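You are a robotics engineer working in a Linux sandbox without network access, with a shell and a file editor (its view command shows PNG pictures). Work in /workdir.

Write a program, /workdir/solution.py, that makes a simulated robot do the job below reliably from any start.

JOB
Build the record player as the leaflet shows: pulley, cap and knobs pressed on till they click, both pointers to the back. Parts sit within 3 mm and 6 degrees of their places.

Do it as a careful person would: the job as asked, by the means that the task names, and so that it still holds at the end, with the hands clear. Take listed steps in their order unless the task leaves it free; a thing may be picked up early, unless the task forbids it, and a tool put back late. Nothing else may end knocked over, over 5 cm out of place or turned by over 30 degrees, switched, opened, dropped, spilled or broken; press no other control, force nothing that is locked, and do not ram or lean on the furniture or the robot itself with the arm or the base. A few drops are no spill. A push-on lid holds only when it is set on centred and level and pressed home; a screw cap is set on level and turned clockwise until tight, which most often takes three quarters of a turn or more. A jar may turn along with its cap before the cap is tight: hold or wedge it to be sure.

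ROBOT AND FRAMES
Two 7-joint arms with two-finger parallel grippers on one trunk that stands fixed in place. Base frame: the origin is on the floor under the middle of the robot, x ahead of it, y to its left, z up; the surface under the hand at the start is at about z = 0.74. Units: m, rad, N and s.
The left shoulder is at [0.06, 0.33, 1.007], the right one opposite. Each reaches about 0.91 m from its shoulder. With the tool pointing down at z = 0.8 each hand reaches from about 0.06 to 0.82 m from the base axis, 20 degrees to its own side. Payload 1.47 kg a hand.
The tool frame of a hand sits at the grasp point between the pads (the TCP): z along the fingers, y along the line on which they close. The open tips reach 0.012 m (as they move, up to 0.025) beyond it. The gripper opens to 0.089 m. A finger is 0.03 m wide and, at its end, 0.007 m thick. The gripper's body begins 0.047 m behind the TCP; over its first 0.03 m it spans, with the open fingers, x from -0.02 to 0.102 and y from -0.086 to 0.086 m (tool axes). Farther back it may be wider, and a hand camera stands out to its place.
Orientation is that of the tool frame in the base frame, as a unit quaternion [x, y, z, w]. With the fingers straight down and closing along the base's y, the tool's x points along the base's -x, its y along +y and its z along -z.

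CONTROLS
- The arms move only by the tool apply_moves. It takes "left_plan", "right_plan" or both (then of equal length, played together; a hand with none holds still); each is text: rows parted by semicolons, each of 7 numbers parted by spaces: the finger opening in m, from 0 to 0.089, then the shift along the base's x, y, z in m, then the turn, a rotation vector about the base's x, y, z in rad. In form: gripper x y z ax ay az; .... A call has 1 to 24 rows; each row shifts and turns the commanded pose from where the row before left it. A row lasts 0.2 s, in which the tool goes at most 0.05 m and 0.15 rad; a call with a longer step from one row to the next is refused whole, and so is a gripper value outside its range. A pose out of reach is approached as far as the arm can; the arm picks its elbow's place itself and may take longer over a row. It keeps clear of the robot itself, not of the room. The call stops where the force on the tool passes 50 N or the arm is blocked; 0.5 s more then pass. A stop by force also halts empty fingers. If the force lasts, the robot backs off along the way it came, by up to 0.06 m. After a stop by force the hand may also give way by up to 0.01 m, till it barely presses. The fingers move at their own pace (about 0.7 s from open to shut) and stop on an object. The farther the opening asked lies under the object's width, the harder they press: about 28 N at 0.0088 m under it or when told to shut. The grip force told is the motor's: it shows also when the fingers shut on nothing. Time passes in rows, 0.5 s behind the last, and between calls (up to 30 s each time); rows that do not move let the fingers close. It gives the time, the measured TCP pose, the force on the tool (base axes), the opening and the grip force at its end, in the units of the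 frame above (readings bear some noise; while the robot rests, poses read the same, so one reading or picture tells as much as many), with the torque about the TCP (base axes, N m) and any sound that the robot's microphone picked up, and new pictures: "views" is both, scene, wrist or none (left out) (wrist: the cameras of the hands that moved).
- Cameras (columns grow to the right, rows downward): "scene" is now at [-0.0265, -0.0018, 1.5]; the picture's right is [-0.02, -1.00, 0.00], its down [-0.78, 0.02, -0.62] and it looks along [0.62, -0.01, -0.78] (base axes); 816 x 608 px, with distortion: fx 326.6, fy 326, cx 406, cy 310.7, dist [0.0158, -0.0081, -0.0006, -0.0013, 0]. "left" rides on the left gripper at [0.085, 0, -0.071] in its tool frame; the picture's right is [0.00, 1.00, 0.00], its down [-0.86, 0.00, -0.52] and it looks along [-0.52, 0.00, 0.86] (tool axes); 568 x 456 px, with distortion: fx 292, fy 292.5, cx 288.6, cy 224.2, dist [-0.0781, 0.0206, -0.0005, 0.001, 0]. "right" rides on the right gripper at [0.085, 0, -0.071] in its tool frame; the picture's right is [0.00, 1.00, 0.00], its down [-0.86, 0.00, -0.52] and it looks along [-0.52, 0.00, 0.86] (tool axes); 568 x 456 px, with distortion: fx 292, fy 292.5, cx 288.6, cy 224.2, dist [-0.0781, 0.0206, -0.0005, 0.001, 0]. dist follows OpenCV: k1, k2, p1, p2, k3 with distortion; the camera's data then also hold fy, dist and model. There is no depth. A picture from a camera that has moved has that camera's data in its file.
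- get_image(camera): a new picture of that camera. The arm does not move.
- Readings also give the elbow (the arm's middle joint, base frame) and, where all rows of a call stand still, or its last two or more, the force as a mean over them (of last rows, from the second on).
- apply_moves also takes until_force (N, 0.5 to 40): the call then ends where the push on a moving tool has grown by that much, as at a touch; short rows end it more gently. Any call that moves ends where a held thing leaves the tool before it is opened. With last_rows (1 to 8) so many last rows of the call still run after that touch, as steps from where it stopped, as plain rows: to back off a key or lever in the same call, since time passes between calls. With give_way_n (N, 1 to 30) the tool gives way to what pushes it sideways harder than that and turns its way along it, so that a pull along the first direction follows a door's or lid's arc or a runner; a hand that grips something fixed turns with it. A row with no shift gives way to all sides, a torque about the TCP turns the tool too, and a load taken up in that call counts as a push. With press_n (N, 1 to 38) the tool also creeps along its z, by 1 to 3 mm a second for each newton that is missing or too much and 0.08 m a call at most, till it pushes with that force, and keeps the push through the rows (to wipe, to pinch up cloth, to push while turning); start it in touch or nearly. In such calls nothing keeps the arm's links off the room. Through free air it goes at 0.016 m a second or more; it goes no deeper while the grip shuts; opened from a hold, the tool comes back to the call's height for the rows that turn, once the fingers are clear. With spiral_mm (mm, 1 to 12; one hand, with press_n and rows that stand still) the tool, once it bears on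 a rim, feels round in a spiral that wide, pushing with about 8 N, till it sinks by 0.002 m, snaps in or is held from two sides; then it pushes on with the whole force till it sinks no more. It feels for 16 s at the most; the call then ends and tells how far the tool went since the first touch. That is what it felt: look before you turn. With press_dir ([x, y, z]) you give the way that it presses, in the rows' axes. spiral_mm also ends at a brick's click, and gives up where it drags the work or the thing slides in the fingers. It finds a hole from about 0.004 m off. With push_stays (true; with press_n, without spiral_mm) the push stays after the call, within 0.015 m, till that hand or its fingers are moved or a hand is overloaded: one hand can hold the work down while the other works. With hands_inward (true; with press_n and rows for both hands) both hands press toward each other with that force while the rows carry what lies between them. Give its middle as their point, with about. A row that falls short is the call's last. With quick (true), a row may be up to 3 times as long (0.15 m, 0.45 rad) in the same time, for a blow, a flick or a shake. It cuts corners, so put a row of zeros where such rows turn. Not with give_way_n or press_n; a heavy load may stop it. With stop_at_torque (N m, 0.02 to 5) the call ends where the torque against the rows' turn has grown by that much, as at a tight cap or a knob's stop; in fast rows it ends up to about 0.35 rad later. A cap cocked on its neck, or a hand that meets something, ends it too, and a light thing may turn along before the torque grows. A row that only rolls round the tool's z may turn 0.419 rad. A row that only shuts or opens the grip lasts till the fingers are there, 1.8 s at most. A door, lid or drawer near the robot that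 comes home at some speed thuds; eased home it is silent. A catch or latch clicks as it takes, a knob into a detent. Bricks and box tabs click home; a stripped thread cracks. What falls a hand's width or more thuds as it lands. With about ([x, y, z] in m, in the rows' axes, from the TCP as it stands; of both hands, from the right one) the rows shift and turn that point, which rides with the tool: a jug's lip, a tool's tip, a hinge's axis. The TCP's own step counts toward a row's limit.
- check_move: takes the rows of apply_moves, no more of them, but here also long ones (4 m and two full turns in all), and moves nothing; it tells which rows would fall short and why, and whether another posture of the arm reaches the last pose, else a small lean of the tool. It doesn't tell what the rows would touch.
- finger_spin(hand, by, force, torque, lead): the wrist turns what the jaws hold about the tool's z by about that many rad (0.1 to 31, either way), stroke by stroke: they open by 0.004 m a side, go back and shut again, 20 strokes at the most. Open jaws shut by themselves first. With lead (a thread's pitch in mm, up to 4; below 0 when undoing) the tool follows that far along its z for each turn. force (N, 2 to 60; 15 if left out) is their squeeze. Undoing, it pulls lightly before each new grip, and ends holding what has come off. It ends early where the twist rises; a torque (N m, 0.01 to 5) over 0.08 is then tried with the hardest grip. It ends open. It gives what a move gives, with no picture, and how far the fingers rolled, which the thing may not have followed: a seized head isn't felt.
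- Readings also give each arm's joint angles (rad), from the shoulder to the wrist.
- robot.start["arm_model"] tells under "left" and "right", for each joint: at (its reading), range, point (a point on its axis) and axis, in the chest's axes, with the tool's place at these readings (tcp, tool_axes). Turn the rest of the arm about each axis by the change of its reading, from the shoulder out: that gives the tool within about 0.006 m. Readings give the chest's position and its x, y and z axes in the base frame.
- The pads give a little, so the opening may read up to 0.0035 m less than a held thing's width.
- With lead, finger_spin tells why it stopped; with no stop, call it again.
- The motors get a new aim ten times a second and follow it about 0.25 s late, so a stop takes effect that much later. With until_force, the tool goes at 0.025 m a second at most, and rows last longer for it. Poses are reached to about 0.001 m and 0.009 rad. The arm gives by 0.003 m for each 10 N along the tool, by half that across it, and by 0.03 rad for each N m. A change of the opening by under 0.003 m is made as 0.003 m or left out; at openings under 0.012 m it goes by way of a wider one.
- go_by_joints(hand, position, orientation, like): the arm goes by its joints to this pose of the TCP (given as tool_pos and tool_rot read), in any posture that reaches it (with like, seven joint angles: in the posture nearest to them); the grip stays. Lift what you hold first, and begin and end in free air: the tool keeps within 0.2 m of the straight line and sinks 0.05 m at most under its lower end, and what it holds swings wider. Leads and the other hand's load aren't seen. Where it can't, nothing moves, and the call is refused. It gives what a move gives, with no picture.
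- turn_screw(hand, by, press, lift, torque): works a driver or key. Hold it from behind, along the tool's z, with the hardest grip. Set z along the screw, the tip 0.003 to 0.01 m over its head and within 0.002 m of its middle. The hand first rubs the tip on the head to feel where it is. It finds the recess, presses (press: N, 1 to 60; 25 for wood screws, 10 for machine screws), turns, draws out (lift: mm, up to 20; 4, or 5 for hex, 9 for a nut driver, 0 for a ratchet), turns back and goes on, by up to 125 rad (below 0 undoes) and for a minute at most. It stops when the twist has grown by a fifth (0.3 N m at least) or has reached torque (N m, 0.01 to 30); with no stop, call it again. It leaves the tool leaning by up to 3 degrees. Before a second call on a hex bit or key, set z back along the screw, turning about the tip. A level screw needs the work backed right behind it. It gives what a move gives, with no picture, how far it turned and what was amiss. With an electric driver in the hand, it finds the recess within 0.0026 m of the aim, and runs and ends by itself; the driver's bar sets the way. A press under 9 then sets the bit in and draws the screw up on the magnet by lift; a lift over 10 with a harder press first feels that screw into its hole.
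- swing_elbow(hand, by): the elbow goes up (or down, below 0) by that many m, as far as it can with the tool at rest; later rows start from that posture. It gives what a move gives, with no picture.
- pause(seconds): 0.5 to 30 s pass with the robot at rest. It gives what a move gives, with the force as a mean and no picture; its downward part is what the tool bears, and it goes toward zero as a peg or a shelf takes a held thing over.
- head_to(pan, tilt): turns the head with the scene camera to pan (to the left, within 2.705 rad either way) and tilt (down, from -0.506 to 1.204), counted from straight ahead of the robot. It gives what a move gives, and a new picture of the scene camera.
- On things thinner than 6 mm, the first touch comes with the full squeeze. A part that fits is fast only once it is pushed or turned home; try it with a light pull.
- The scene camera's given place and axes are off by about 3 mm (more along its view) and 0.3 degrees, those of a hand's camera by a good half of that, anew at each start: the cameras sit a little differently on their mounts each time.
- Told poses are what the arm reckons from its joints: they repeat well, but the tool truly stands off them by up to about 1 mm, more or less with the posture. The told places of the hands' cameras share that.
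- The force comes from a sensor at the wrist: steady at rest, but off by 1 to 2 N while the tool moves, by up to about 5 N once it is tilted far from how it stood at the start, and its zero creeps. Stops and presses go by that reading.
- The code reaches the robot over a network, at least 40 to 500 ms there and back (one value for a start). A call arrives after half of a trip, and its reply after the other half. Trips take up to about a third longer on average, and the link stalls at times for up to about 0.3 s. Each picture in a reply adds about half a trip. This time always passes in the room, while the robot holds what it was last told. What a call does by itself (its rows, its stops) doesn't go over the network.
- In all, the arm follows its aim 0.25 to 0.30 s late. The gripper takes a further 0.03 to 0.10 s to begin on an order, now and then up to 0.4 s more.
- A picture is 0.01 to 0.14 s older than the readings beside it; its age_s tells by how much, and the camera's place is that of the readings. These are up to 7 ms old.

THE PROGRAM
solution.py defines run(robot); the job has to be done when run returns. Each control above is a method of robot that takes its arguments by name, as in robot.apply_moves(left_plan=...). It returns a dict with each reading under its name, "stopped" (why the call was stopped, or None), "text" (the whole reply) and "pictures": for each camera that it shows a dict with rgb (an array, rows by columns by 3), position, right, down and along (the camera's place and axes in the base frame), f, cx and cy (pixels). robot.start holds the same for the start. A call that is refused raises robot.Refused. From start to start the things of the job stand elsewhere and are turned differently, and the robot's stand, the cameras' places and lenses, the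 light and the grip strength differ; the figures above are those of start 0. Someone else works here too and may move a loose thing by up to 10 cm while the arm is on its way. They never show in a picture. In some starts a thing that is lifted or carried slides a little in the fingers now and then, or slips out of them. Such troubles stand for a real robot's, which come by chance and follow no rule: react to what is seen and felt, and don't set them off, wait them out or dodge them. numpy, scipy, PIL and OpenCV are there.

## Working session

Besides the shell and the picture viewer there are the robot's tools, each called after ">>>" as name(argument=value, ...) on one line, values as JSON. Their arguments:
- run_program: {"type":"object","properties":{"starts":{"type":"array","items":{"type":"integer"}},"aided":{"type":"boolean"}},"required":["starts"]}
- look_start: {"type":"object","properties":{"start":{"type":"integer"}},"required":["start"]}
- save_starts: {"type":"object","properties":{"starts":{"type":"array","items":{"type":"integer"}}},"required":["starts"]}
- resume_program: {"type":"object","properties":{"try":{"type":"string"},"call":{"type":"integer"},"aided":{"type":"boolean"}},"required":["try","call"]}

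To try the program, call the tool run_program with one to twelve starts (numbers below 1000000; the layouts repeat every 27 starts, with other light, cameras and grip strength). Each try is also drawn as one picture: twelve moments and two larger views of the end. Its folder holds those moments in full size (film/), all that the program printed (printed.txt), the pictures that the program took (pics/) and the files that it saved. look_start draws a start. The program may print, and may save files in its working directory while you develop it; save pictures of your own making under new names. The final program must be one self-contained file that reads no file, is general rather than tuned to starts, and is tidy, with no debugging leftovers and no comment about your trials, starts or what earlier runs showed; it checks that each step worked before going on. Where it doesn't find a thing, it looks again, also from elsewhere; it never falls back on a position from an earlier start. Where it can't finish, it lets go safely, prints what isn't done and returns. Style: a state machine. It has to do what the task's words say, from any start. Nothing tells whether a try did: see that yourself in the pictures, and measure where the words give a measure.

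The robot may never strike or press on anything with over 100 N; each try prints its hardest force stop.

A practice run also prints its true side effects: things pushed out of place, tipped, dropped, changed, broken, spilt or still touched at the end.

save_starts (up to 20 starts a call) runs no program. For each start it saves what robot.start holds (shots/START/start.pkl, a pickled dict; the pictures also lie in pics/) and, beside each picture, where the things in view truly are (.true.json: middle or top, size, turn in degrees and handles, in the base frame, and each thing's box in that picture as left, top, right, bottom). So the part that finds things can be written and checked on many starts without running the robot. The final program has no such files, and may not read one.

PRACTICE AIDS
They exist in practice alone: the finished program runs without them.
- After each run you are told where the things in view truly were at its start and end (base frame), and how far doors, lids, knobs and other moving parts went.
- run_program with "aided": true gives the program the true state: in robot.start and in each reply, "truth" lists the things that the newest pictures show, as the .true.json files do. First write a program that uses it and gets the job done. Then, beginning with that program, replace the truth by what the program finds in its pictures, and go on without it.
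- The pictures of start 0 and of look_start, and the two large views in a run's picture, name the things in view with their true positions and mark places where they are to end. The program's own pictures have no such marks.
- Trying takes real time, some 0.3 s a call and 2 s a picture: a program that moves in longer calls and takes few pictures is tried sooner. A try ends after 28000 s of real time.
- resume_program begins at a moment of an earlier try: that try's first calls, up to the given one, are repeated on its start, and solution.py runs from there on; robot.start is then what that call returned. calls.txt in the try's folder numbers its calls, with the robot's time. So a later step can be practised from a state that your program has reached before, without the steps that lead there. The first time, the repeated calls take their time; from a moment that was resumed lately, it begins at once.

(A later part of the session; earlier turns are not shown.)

```bash
cd /workdir && ls -la && ls runs src && cat kin.py && cat xlib.py xlib2.py
```

```text
total 144
drwxr-xr-x  8 agent agent  4096 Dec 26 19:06 .
drwxr-xr-x 22 root  root   4096 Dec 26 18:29 ..
-rw-r--r--  1 agent agent 30518 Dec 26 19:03 armfit.pkl
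-rw-r--r--  1 agent agent  1048 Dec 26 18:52 crop.py
-rw-r--r--  1 agent agent  6350 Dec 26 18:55 dv.py
-rw-r--r--  1 agent agent   390 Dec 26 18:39 e1.py
-rw-r--r--  1 agent agent  1376 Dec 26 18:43 e2.py
-rw-r--r--  1 agent agent   943 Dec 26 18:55 e3.py
-rw-r--r--  1 agent agent  1123 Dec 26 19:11 e4.py
-rw-r--r--  1 agent agent   904 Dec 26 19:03 fitarm.py
-rw-r--r--  1 agent agent  2370 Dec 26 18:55 fitparts.py
-rw-r--r--  1 agent agent  2268 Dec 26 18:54 fitpl.py
-rw-r--r--  1 agent agent  1620 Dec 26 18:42 kin.py
-rw-r--r--  1 agent agent   722 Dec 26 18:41 mont.py
drwxr-xr-x  2 agent agent  4096 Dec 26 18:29 pics
-rw-r--r--  1 agent agent  1600 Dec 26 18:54 pl23.pkl
-rw-r--r--  1 agent agent   765 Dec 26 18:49 pm.py
drwxr-xr-x 10 agent agent  4096 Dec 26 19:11 runs
drwxr-xr-x 31 agent agent  4096 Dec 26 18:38 shots
-rw-r--r--  1 agent agent  8190 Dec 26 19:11 solution.py
drwxr-xr-x  2 agent agent  4096 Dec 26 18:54 src
drwxr-xr-x  3 agent agent  4096 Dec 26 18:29 start0
-rw-r--r--  1 agent agent   693 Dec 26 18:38 tab.py
drwxr-xr-x  2 agent agent  4096 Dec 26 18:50 v
-rw-r--r--  1 agent agent  1223 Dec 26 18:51 vt.py
-rw-r--r--  1 agent agent  2184 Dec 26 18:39 xlib.py
-rw-r--r--  1 agent agent  3263 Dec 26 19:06 xlib2.py
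runs:
002_start1
004_start23
005_start23
006_start23
006_start50
007_start23
008_start23
009_start23

src:
a_geom.py
b_shape.py
import numpy as np
from scipy.spatial.transform import Rotation as Rot
def hat(a): return np.array([[0,-a[2],a[1]],[a[2],0,-a[0]],[-a[1],a[0],0]])
class Arm:
    def __init__(s,start,h):
        m=start['arm_model'][h]; c=np.array(start['chest position']); A=np.array(start['chest axes']).T
        s.at=np.array(m['at']); s.lo,s.hi=np.array(m['range']).T
        s.pt=np.array(m['point'])@A.T+c; s.ax=np.array(m['axis'])@A.T; s.ax/=np.linalg.norm(s.ax,axis=1)[:,None]
        s.tcp=A@np.array(m['tcp'])+c; s.R=Rot.from_matrix(A@np.array(m['tool_axes']).T).as_matrix()
        s.K=np.array([hat(a) for a in s.ax]); s.K2=s.K@s.K
    def fk(s,q):
        q=np.atleast_2d(q); n=len(q); R=np.tile(np.eye(3),(n,1,1)); t=np.zeros((n,3)); P=np.zeros((n,7,3)); Z=np.zeros((n,7,3))
        for i in range(7):
            P[:,i]=R@s.pt[i]+t; Z[:,i]=R@s.ax[i]
            d=(q[:,i]-s.at[i])[:,None,None]
            R=R@(np.eye(3)+np.sin(d)*s.K[i]+(1-np.cos(d))*s.K2[i])
            t=P[:,i]-R@s.pt[i]
        return R@s.tcp+t,R@s.R,P,Z
    def ik(s,p,R,q0,it=60,margin=0.05):
        q=np.array(np.atleast_2d(q0),float)
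        for k in range(it):
            pp,RR,P,Z=s.fk(q)
            e=np.hstack([p-pp,0.25*Rot.from_matrix(R@RR.transpose(0,2,1)).as_rotvec()])
            J=np.concatenate([np.cross(Z,pp[:,None]-P),0.25*Z],2).transpose(0,2,1)
            dq=(J.transpose(0,2,1)@np.linalg.solve(J@J.transpose(0,2,1)+1e-4*np.eye(6),e[...,None]))[...,0]
            dq*=np.minimum(1,0.3/np.maximum(1e-9,np.abs(dq).max(1)))[:,None]
            q=np.clip(q+dq,s.lo+margin,s.hi-margin)
        return q,np.linalg.norm(e,axis=1),P
import numpy as np, pickle, os
from scipy.spatial.transform import Rotation as Rot
from PIL import Image
DOWN=np.array([[-1.,0,0],[0,1,0],[0,0,-1]])
CAM_P=np.array([0.085,0,-0.071])
CAM_R=np.array([[0,1,0],[-0.8565,0,-0.5162],[-0.5162,0,0.8565]]).T  # columns right, down, along
def rz(a): return Rot.from_rotvec([0,0,a]).as_matrix()
def ry(a): return Rot.from_rotvec([0,a,0]).as_matrix()
def rx(a): return Rot.from_rotvec([a,0,0]).as_matrix()
class X:
    def __init__(s,robot):
        s.r=robot; s.last=robot.start; s.w={h:min(0.089,s.last[h+'_width']) for h in('left','right')}; s.n=0
    def pose(s,h):
        return np.array(s.last[h+'_tool_pos']),Rot.from_quat(s.last[h+'_tool_rot']).as_matrix()
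    def go(s,h,p,R=None,w=None,step=0.04,turn=0.14,**kw):
        p0,R0=s.pose(h)
        if R is None: R=R0
        if w is not None: s.w[h]=w
        d=np.array(p)-p0; rv=Rot.from_matrix(R@R0.T).as_rotvec()
        n=max(1,int(np.ceil(max(np.linalg.norm(d)/step,np.linalg.norm(rv)/turn))))
        row='%.4f '%s.w[h]+' '.join('%.6f'%v for v in list(d/n)+list(rv/n))
        while n>0:
            k=min(n,24); n-=k
            s.last=s.r.apply_moves(**{h+'_plan':';'.join([row]*k)},**kw)
            if s.last['stopped']: print('stopped',s.last['stopped']); break
        p1,R1=s.pose(h)
        e=np.linalg.norm(p1-p); a=Rot.from_matrix(R@R1.T).magnitude()
        if (e>0.003 or a>0.03) and not kw: print('short',h,np.round(p,3),e,a, s.last['text'][:300])
        return s.last
    def rows(s,h,rows,**kw):
        s.w[h]=rows[-1][0]
        s.last=s.r.apply_moves(**{h+'_plan':';'.join(' '.join('%.6f'%v for v in r) for r in rows)},**kw)
        return s.last
    def grip(s,h,w):
        return s.rows(h,[[w,0,0,0,0,0,0]])
    def cam_to(s,h,target,dist,R):
        along=R@CAM_R[:,2]
        c=np.array(target)-along*dist
        return s.go(h,c-R@CAM_P,R)
    def shot(s,cam,name=None):
        r=s.r.get_image(camera=cam)
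        p=r['pictures'][cam]; s.n+=1
        name=name or 'p%02d'%s.n
        d=dict(p); d['reading']={k:v for k,v in s.last.items() if k not in('pictures',)}; d['truth']=r.get('truth')
        pickle.dump(d,open(name+'.pkl','wb'))
        return p
def tool(az,pitch=0.,roll=0.):
    """az: heading of the camera side; pitch>0 lifts the camera side"""
    return rz(az)@ry(-pitch)@rx(roll)@np.diag([1.,-1,-1])
SH={'left':np.array([0.06,0.33,1.007]),'right':np.array([0.06,-0.33,1.007])}
class Y(X):
    def __init__(s,robot):
        X.__init__(s,robot); 
        st=robot.start if 'arm_model' in robot.start else None
        s.arm={h:Arm(robot.start,h) for h in('left','right')}
    def solve(s,h,p,R):
        a=s.arm[h]; sg=1 if h=='right' else -1
        b=np.arctan2(p[1]-SH[h][1],p[0]-SH[h][0])*sg
        seeds=[[b+d,0.3,-d*0.7,1.6,j5,1.3,j7] for j7 in(-2,0,2) for d in(0,-0.6,0.6) for j5 in (0,)]+[[b,0.6,0,1.8,j5,-0.5,j7] for j7 in(-2,0,2) for j5 in(0,)]
        q,e,P=a.ik(np.array(p),R,seeds,margin=0.12)
        cost=1e3*(e>1e-3)+0.3*abs(q[:,2])+0.3*abs(q[:,4])+0.5*np.maximum(0,abs(q[:,6])-2.3)-3*P[:,3,2]
        i=np.argmin(cost)
        return q[i] if e[i]<1e-3 else None
    def jump(s,h,p,R):
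        q=s.solve(h,p,R)
        if q is None: print('no ik',h,p); return False
        try:
            s.last=s.r.go_by_joints(hand=h,position=[float(v) for v in p],orientation=[float(v) for v in Rot.from_matrix(R).as_quat()],like=[float(v) for v in q])
        except s.r.Refused as e:
            print('refused',e); return False
        return True
    def reach(s,h,p,R,zs=0.97,**kw):
        p=np.array(p,float)
        if s.solve(h,p,R) is None: print('no ik',h,p); return False
        p0,R0=s.pose(h)
        if p0[2]<zs-0.005: s.go(h,[p0[0],p0[1],zs])
        if not s.jump(h,[p[0],p[1],max(zs,p[2])],R): return False
        s.go(h,p,R,**kw); return True
    def view(s,h,target,dist,az,pitch,name,off=0.2):
        R=tool(np.radians(az),np.radians(pitch))
        d=R@CAM_R@np.array([0,-np.sin(off),np.cos(off)])
        p=np.array(target)-d*dist-R@CAM_P
        if s.reach(h,p,R):
            s.shot(h,name); print(name,np.round(p,3))
def tipz(w): return 0.012+np.sqrt(0.0547**2-(0.035-(0.089-w)/2)**2)-0.04204
OFF={'left':np.array([1.3,0.9,0.1])*1e-3,'right':np.array([-0.7,-0.9,-0.1])*1e-3}
class W(Y):
    def __init__(s,robot):
        if 'arm_model' not in robot.start:
            robot.start['arm_model']=pickle.load(open('/workdir/shots/23/start.pkl','rb'))['arm_model']
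        Y.__init__(s,robot)
    def say(s,h,tag=''):
        r=s.last; extra=[l for l in r['text'].split('\n') if not l.startswith(('left_','right_','chest','head','time_s')) and 'allow a turn' not in l]
        print(tag,'t=%.1f'%r['time_s'],'p',r[h+'_tool_pos'],'F',r[h+'_contact_force'],'T',r[h+'_torque'],'w',r[h+'_width'],r[h+'_finger_force'],r['stopped'],extra,flush=True)
    def tcp(s,h,point,R,u,v,w):
        """tool position that has the true point at pad place (u, v behind the tip)"""
        return np.array(point)-OFF[h]-R@np.array([u,0,tipz(w)-v])
    def truth(s,name):
        r=s.r.get_image(camera='scene')
        for t in r['truth']['things'] if isinstance(r['truth'],dict) else r['truth']:
            if t['name'] in name: print('   TRUE',t['name'],t['centre'],t['yaw'],t['tilt'])
    def down(s,h,d,f,step=0.003,**kw):
        n=int(np.ceil(d/step)); return s.rows(h,[[s.w[h],0,0,-d/n,0,0,0]]*n,until_force=f,**kw)
    def up(s,h,d):
        p,R=s.pose(h); return s.go(h,p+[0,0,d])
```

```bash
cd /workdir && cat src/a_geom.py src/b_shape.py && cat dv.py && cat fitpl.py
```

```text
import cv2
import numpy as np
from scipy.spatial.transform import Rotation

MM = 0.001
X, Y, Z = np.eye(3)


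# ---------------------------------------------------------------- geometry

def unit(v):
    return v / np.maximum(np.linalg.norm(v, axis=-1, keepdims=True), 1e-12)


def rot(vector):
    return Rotation.from_rotvec(vector).as_matrix()


def rotvec(matrix):
    return Rotation.from_matrix(matrix).as_rotvec()


def heading(v):
    return np.arctan2(v[..., 1], v[..., 0])


def level(angle):
    return np.array([np.cos(angle), np.sin(angle), 0.0])


def wrap(angle):
    return (angle + np.pi) % (2 * np.pi) - np.pi


def angle_between(a, b):
    return np.arccos(np.clip(unit(a) @ unit(b), -1, 1))


def swing(a, b):
    """The shortest turn that takes direction a to direction b."""
    axis = np.cross(a, b)
    if np.linalg.norm(axis) < 1e-9:
        axis = np.cross(a, X if abs(a[0]) < 0.9 else Y)
    return rot(unit(axis) * angle_between(a, b))


class Pose:
    def __init__(self, R=np.eye(3), p=np.zeros(3)):
        self.R, self.p = np.array(R, float), np.array(p, float)

    def __matmul__(self, other):
        return Pose(self.R @ other.R, self(other.p))

    def __call__(self, points):
        return np.asarray(points) @ self.R.T + self.p

    @property
    def inv(self):
        return Pose(self.R.T, -self.p @ self.R)

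    @property
    def axis(self):
        return self.R[:, 2]

    def moved(self, shift, turn=np.zeros(3)):
        return Pose(rot(turn) @ self.R, self.p + shift)


# ------------------------------------------------------------------ shapes

class Shape:
    """A rigid thing made of cones and blocks, with the edges that show in a picture.

    It is described in mm and kept in m.
    """

    def __init__(self, step):
        self.step = step
        self.points, self.tangents = np.zeros((0, 3)), np.zeros((0, 3))
        self.frames, self.origins = np.zeros((0, 3, 3)), np.zeros((0, 3))
        self.halves, self.tapers = np.zeros((0, 3)), np.zeros((0, 2))
        self.limbs = np.zeros((0, 2))

    def _edge(self, points, tangents):
        self.points = np.vstack([self.points, points * MM])
        self.tangents = np.vstack([self.tangents, np.broadcast_to(tangents, points.shape)])

    def _solid(self, frame, origin, half, radius=1e4, slope=0.0):
        self.frames = np.vstack([self.frames, [frame]])
        self.origins = np.vstack([self.origins, np.array(origin) * MM])
        self.halves = np.vstack([self.halves, np.array(half) * MM])
        self.tapers = np.vstack([self.tapers, [radius * MM, slope]])

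    def _stations(self, length, step=None):
        count = int(length / (step or self.step) + 0.63)
        return (np.arange(count) + 0.5) / max(count, 1)

    def ring(self, radius, z, at=(0, 0, 0), frame=np.eye(3), step=None):
        turn = 2 * np.pi * self._stations(2 * np.pi * radius, step)
        c, s, one = np.cos(turn), np.sin(turn), np.ones(len(turn))
        self._edge(np.c_[radius * c, radius * s, z * one] @ frame.T + at, np.c_[-s, c, 0 * one] @ frame.T)
        return self

    def line(self, *corners, step=None):
        corners = np.array(corners, float)
        for a, b in zip(corners, corners[1:]):
            self._edge(a + self._stations(np.linalg.norm(b - a), step)[:, None] * (b - a), unit(b - a))
        return self

    def cone(self, z0, z1, r0, r1=None, at=(0, 0, 0), frame=np.eye(3), rims=(0, 1), step=None):
        r1 = r0 if r1 is None else r1
        for z, r in np.array([(z0, r0), (z1, r1)])[list(rims)]:
            self.ring(r, z, at, frame, step)
        along = (self._stations(z1 - z0, step) - 0.5) * (z1 - z0) * MM
        self.limbs = np.vstack([self.limbs, np.c_[np.full(len(along), len(self.origins)), along]])
        widest = max(r0, r1)
        self._solid(frame, frame[:, 2] * (z0 + z1) / 2 + at, (widest, widest, (z1 - z0) / 2),
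                    (r0 + r1) / 2, (r1 - r0) / (z1 - z0))
        return self

    def block(self, middle, size, yaw=0.0, drawn=True, step=None):
        frame, half = rot(Z * np.radians(yaw)), np.array(size) / 2
        self._solid(frame, middle, half)
        for k in range(3 if drawn else 0):
            for signs in ((1, 1, 1), (1, 1, -1), (1, -1, 1), (1, -1, -1)):
                end = np.roll(signs, k) * half
                self.line(middle + frame @ end, middle + frame @ (end - 2 * half[k] * np.eye(3)[k]), step=step)
        return self

    def hides(self, points, eye, grown=-0.2 * MM):
        """Which points lie behind this shape as seen from eye, all in the shape's frame."""
        start = np.einsum('sij,smi->smj', self.frames, points - self.origins[:, None], optimize=True)
        way = np.einsum('sij,si->sj', self.frames, eye - self.origins)[:, None] - start + 1e-12
        half = (self.halves + grown)[:, None]
        a, b = (-half - start) / way, (half - start) / way
        enter, leave = np.maximum(np.minimum(a, b).max(2), 0), np.minimum(np.maximum(a, b).min(2), 1)
        r = self.tapers[:, :1] + grown + self.tapers[:, 1:] * start[..., 2]
        dr = self.tapers[:, 1:] * way[..., 2]
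        qa = (way[..., :2] ** 2).sum(2) - dr ** 2
        qb = (way[..., :2] * start[..., :2]).sum(2) - r * dr
        qc = (start[..., :2] ** 2).sum(2) - r ** 2
        t = np.array([enter, leave, np.clip(-qb / (qa + 1e-15), enter, leave)])
        return ((enter < leave) & (((qa * t + 2 * qb) * t + qc).min(0) < 0)).any(0)

    def outline(self, eye):
        """Points and directions of all edges, with the cones' flanks as they show from eye."""
        index, z = self.limbs[:, 0].astype(int), self.limbs[:, 1]
        frames, (radius, slope) = self.frames[index], self.tapers[index].T
        seen = np.einsum('sij,si->sj', frames, eye - self.origins[index])
        spread = np.arccos(np.clip((radius + slope * seen[:, 2]) / np.hypot(*seen[:, :2].T), -1, 1))
        points, tangents = [self.points], [self.tangents]
        for turn in (heading(seen) + spread, heading(seen) - spread):
            c, s, r = np.cos(turn), np.sin(turn), radius + slope * z
            points.append(np.einsum('sij,sj->si', frames, np.c_[r * c, r * s, z]) + self.origins[index])
            tangents.append(np.einsum('sij,sj->si', frames, np.c_[slope * c, slope * s, np.ones(len(z))]))
        return np.vstack(points), np.vstack(tangents)

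    def distance(self, points):
        """How far points, in the shape's frame, lie outside it."""
        local = np.einsum('sij,smi->smj', self.frames, points - self.origins[:, None], optimize=True)
        over = np.abs(local) - self.halves[:, None]
        flank = np.hypot(local[..., 0], local[..., 1]) - self.tapers[:, :1]
        side = np.maximum(np.linalg.norm(np.maximum(over[..., :2], 0), axis=2), flank)
        outside = np.hypot(side, np.maximum(over[..., 2], 0))
        return np.where(outside > 0, outside, np.maximum(over.max(2), flank)).min(0)
# offline helpers
import pickle,sys,time
exec(open('/workdir/src/a_geom.py').read()); exec(open('/workdir/src/b_shape.py').read())
from PIL import Image,ImageDraw
np.set_printoptions(precision=4,suppress=True,linewidth=170)
NOM=Pose(np.array([[0,1,0],[-0.8565,0,-0.5162],[-0.5162,0,0.8565]]).T,[0.085,0,-0.071])
def sample(im,uv):
    uv=np.asarray(uv,np.float32); sh=uv.shape[:-1]; uv=uv.reshape(len(uv),-1,2)
    return cv2.remap(im,uv,None,cv2.INTER_LINEAR,borderMode=cv2.BORDER_REPLICATE).reshape(*sh,-1)
class V:
    def __init__(s,pic,hand,reading):
        s.pic=pic; s.hand=hand; s.rgb=pic['rgb']
        s.told=Pose(Rotation.from_matrix(np.array([pic['right'],pic['down'],pic['along']]).T).as_matrix(),pic['position'])
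        s.tool=Pose(Rotation.from_quat(reading[hand+'_tool_rot']).as_matrix(),reading[hand+'_tool_pos']); s.width=reading[hand+'_width']
        s.cam=s.told
        f=cv2.GaussianBlur(s.rgb.astype(np.float32),(0,0),0.5)
        lum=cv2.GaussianBlur(f.mean(2),(0,0),2.5)[...,None]+50
        s.gx=cv2.Scharr(f,-1,1,0)/32/lum; s.gy=cv2.Scharr(f,-1,0,1)/32/lum
    def project(s,P,cam=None):
        cam=cam or s.cam; q=(P-cam.p)@cam.R; z=np.maximum(q[...,2],1e-3); x,y=q[...,0]/z,q[...,1]/z
        k1,k2,p1,p2,k3=s.pic['dist']; r=np.minimum(x*x+y*y,3); g=1+r*(k1+r*(k2+r*k3))
        return np.stack([(x*g+2*p1*x*y+p2*(r+2*x*x))*s.pic['f']+s.pic['cx'],(y*g+p1*(r+2*y*y)+2*p2*x*y)*s.pic['fy']+s.pic['cy']],-1)
def grip_shape(w):
    w=w*1000; ext=12+13*np.sqrt(max(0,1-(w/89)**2))
    g=Shape(5).block((0,0,-90),(40,110,86))
    for s in(-1,1):
        g.block((0,s*(w/2+6),ext-30),(30,12,60)).block((0,s*(w/2+30),ext-58),(30,44,30))
    return g
def edges(v,shape,pose,others=()):
    eye=pose.inv(v.cam.p); P,T=shape.outline(eye)
    ok=~shape.hides(P,eye); W=pose(P); uv=v.project(W); t=v.project(W+1e-4*T@pose.R.T)-uv
    n=unit(t[:,::-1]*[1,-1])
    ok&=(uv[:,0]>4)&(uv[:,0]<563)&(uv[:,1]>4)&(uv[:,1]<415)&((W-v.cam.p)@v.cam.axis>0.02)
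    ok&=~grip_shape(v.width).hides(v.tool.inv(W),v.tool.inv(v.cam.p),0.003)
    for sh,po in others: ok&=~sh.hides(po.inv(W),po.inv(v.cam.p),0.001)
    return W,uv,n,ok
def match(v,uv,n,sig):
    k=np.arange(-2.5*sig-1,2.5*sig+1.01,0.5); q=uv[:,None]+k[:,None]*n[:,None]
    gx,gy=sample(v.gx,q),sample(v.gy,q)
    a=np.linalg.norm(gx*n[:,None,:1]+gy*n[:,None,1:],axis=2); b=np.linalg.norm(gx*n[:,None,1:]-gy*n[:,None,:1],axis=2)
    s=np.maximum(a-1.5*b,0)
    pk=(a[:,1:-1]>=a[:,:-2])&(a[:,1:-1]>a[:,2:]); sat=(s**2/(s**2+0.06**2))[:,1:-1]
    w=pk*sat*np.exp(-k[1:-1]**2/2/sig**2); i=w.argmax(1); r=np.arange(len(i))
    l,m,h=a[r,i],a[r,i+1],a[r,i+2]
    d=k[i+1]+0.5*np.clip(0.5*(l-h)/(l-2*m+h-1e-9),-.5,.5)
    return d,w[r,i]
def overlay(v,items,center=None,half=40,zoom=6):
    if center is None: box=(0,0,568,456)
    else:
        c=np.round(v.project(np.array(center))).astype(int); box=(c[0]-half,c[1]-half,c[0]+half,c[1]+half)
    im=Image.fromarray((255*(v.rgb/255.)**0.75).astype(np.uint8)).crop(box); im=im.resize((im.width*zoom,im.height*zoom),Image.BICUBIC); d=ImageDraw.Draw(im)
    for sh,po in items:
        W,uv,n,ok=edges(v,sh,po)
        for u in uv[ok]:
            x,y=(u-box[:2]+0.5)*zoom; d.rectangle([x-1,y-1,x,y],fill=(0,255,255))
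    return im.rotate(180)
def grid(ims,out,cols=3):
    w=max(i.width for i in ims);h=max(i.height for i in ims);rows=(len(ims)+cols-1)//cols
    W=Image.new('RGB',(w*min(cols,len(ims)),h*rows))
    for k,im in enumerate(ims): W.paste(im,((k%cols)*w,(k//cols)*h))
    W.save(out)
def loadv(f):
    d=pickle.load(open(f,'rb')); r=d['reading']
    h=min(('left','right'),key=lambda h:np.linalg.norm(np.array(r[h+'_tool_pos'])-d['position']))
    v=V(d,h,r); v.name=f.split('/')[-1][:-4]; v.truth=d.get('truth'); v.q=r[h+'_joint angles']; return v
def setcal(v,cal,own=np.zeros(6)):
    c=cal+own
    v.cam=v.told.moved(v.tool.R@c[:3],v.tool.R@c[3:])
def bundle(views,builds,params,cal,sigs,prior=2.0,own=(0.3e-3,0.001),calprior=(0.003,0.005),verbose=True):
    """builds: list of f(params)->(shape,pose); params dict name->value (mm or deg)"""
    names=list(params); x0=np.array([params[n] for n in names],float); x=x0.copy()
    hands=sorted(cal); ow=np.zeros((len(views),6)); nP=len(names); N=nP+6*len(hands)+6*len(views)
    for sig in sigs:
        H=np.zeros((N,N)); g=np.zeros(N); tot=0; sw=0
        for v,o in zip(views,ow): setcal(v,cal[v.hand],o)
        for build in builds:
            sh,po=build(dict(zip(names,x)))
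            alts=[]
            for j in range(nP):
                y=x.copy(); y[j]+=1e-4; s2,p2=build(dict(zip(names,y)))
                same=s2.points.shape==sh.points.shape and s2.limbs.shape==sh.limbs.shape
                if same and not(np.array_equal(s2.points,sh.points) and np.array_equal(s2.origins,sh.origins) and np.array_equal(s2.tapers,sh.tapers) and np.array_equal(p2.R,po.R) and np.array_equal(p2.p,po.p)): alts.append((j,s2,p2))
            for k,v in enumerate(views):
                W,uv,n,ok=edges(v,sh,po,getattr(build,'others',()))
                ok&=np.linalg.norm(W-v.cam.p,axis=1)<0.32
                if ok.sum()<5: continue
                W,uv,n=W[ok],uv[ok],n[ok]; d,w=match(v,uv,n,sig)
                JX=np.stack([((v.project(W+1e-6*e)-uv)*n).sum(1)/1e-6 for e in np.eye(3)],1)
                J=np.zeros((len(W),N))
                for j,s2,p2 in alts:
                    J[:,j]=((p2(s2.outline(p2.inv(v.cam.p))[0][ok])-W)*JX).sum(1)/1e-4
                Jc=-np.hstack([JX@v.tool.R,np.cross(W-v.cam.p,JX)@v.tool.R])
                a=nP+6*hands.index(v.hand); J[:,a:a+6]=Jc; a=nP+6*len(hands)+6*k; J[:,a:a+6]=Jc
                H+=J.T@(J*w[:,None]); g+=J.T@(w*d); tot+=(w*d*d).sum(); sw+=w.sum()
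        pr=np.r_[np.full(nP,1/prior**2),np.tile(np.repeat(1/np.array(calprior)**2,3),len(hands)),np.tile(np.repeat(1/np.array(own)**2,3),len(views))]
        cur=np.r_[x-x0,np.concatenate([cal[h] for h in hands]),ow.ravel()]
        dx=np.linalg.solve(H+np.diag(pr),g-pr*cur)
        x+=dx[:nP]
        for i,h in enumerate(hands): cal[h]=cal[h]+dx[nP+6*i:nP+6*i+6]
        ow+=dx[nP+6*len(hands):].reshape(-1,6)
        if verbose: print('sig %.1f rms %.3f w %.0f'%(sig,np.sqrt(tot/sw),sw))
    for v,o in zip(views,ow): setcal(v,cal[v.hand],o)
    sd=np.sqrt(np.diag(np.linalg.inv(H+np.diag(pr))))[:nP]
    return dict(zip(names,x)),dict(zip(names,sd)),ow
from dv import *
import glob
R='runs/005_start23/'
views=[loadv(R+n+'.pkl') for n in 'top motor0 motor90 motor-90 motortop speedtop speed90 voltop pillar0 pillar90 pillar-90 pillartop rest0 rest90 rest-90'.split()]
P=dict(z=0,mx=3.5,my=93,mr=6,mh=3,mpr=2,mpt=15.5,ix=-24.5,iy=85.3,ir=5,ih=5,ipr=2.5,ipt=22,sx=3.5,sy=36,sr=9,sh=6,spr=5,spt=25,ax=-86,ay=115.5,bx=-86,by=-52,kh=2.2,kr=3,kt=13,nr=7,na=0,
 px=66,py=-99,pr=11.7,ph=23,ppr=3.5,ppt=38,fx=-38.5,fy=-99,fw=5,fb=34,ft=37,ftop=44,fo=13,fi=7.5,stx=-39.5,sty=72.5,stl=47,stw=10.5,sta=41,sth=1,dx=104,dy=133,scx=95,scy=125,scr=3)
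def build(p):
    globals().update(p)
    s=Shape(1.5)
    def pin(x,y,r,h,pr,pt,ch,z0=0):
        s.cone(z0,h,r,at=(x,y,0)).cone(h,pt-ch,pr,at=(x,y,0)).cone(pt-ch,pt,pr,pr-ch,at=(x,y,0),rims=(1,))
    pin(mx,my,mr,mh,mpr,mpt,0.8); pin(ix,iy,ir,ih,ipr,ipt,0.9,1); pin(sx,sy,sr,sh,spr,spt,2); pin(px,py,pr,ph,ppr,ppt,1.4)
    for x,y in((ax,ay),(bx,by)):
        s.cone(kh,kt-.8,kr,at=(x,y,0)).cone(kt-.8,kt,kr,kr-.8,at=(x,y,0),rims=(1,))
        t=np.radians(na+60*np.arange(7))
        s.line(*np.c_[x+nr*np.cos(t),y+nr*np.sin(t),0*t+kh]).line(*np.c_[x+nr*np.cos(t),y+nr*np.sin(t),0*t])
        s._solid(np.eye(3),(x,y,kh/2),(7,7,kh/2),6.5)
    s.block((fx,fy,fb/2),(fw,fw,fb),step=3).block((fx,fy,(fb+ft)/2),(fw,fo,ft-fb))
    for g in(-1,1): s.block((fx,fy+g*(fo+fi)/4,(ft+ftop)/2),(fw,(fo-fi)/2,ftop-ft))
    s.block((stx,sty,sth/2),(stl,stw,sth),sta,drawn=False)
    F=rot(Z*np.radians(sta)); s.line(*[F@[a*stl/2,b*stw/2,sth/2]+[stx,sty,0] for a,b in((1,1),(1,-1),(-1,-1),(-1,1),(1,1))],step=2.5)
    for a in(-1,1):
        for b in(-1,1): s.ring(scr,0,(a*scx,b*scy,0))
    return s,Pose(p=[0.477,-0.025,0.811+z*MM])
cal={'left':np.zeros(6),'right':np.zeros(6)}
Q,sd,ow=bundle(views,[build],{},cal,[5,5,4,4,3,3],own=(1e-5,1e-5)) if 0 else (0,0,0)
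fixed=lambda p:build({**P,**p})
bundle(views,[fixed],dict(z=0),cal,[6,5,4,4,3,3,2,2],own=(1e-4,2e-4))
print(cal)
Q,sd,ow=bundle(views,[build],P,cal,[2.5,2,2,1.5,1.5,1,1,1,.8,.8,.8,.8,.8])
print({k:(round(float(Q[k]),2)) for k in Q}); print(cal); print(ow*1e3)
pickle.dump((Q,cal),open('pl23.pkl','wb'))
sh,po=build(Q)
grid([overlay(v,[(sh,po)],zoom=2) for v in views if v.name in('motor0','motor90','rest90','speed90')],'v/a.png',2)
```

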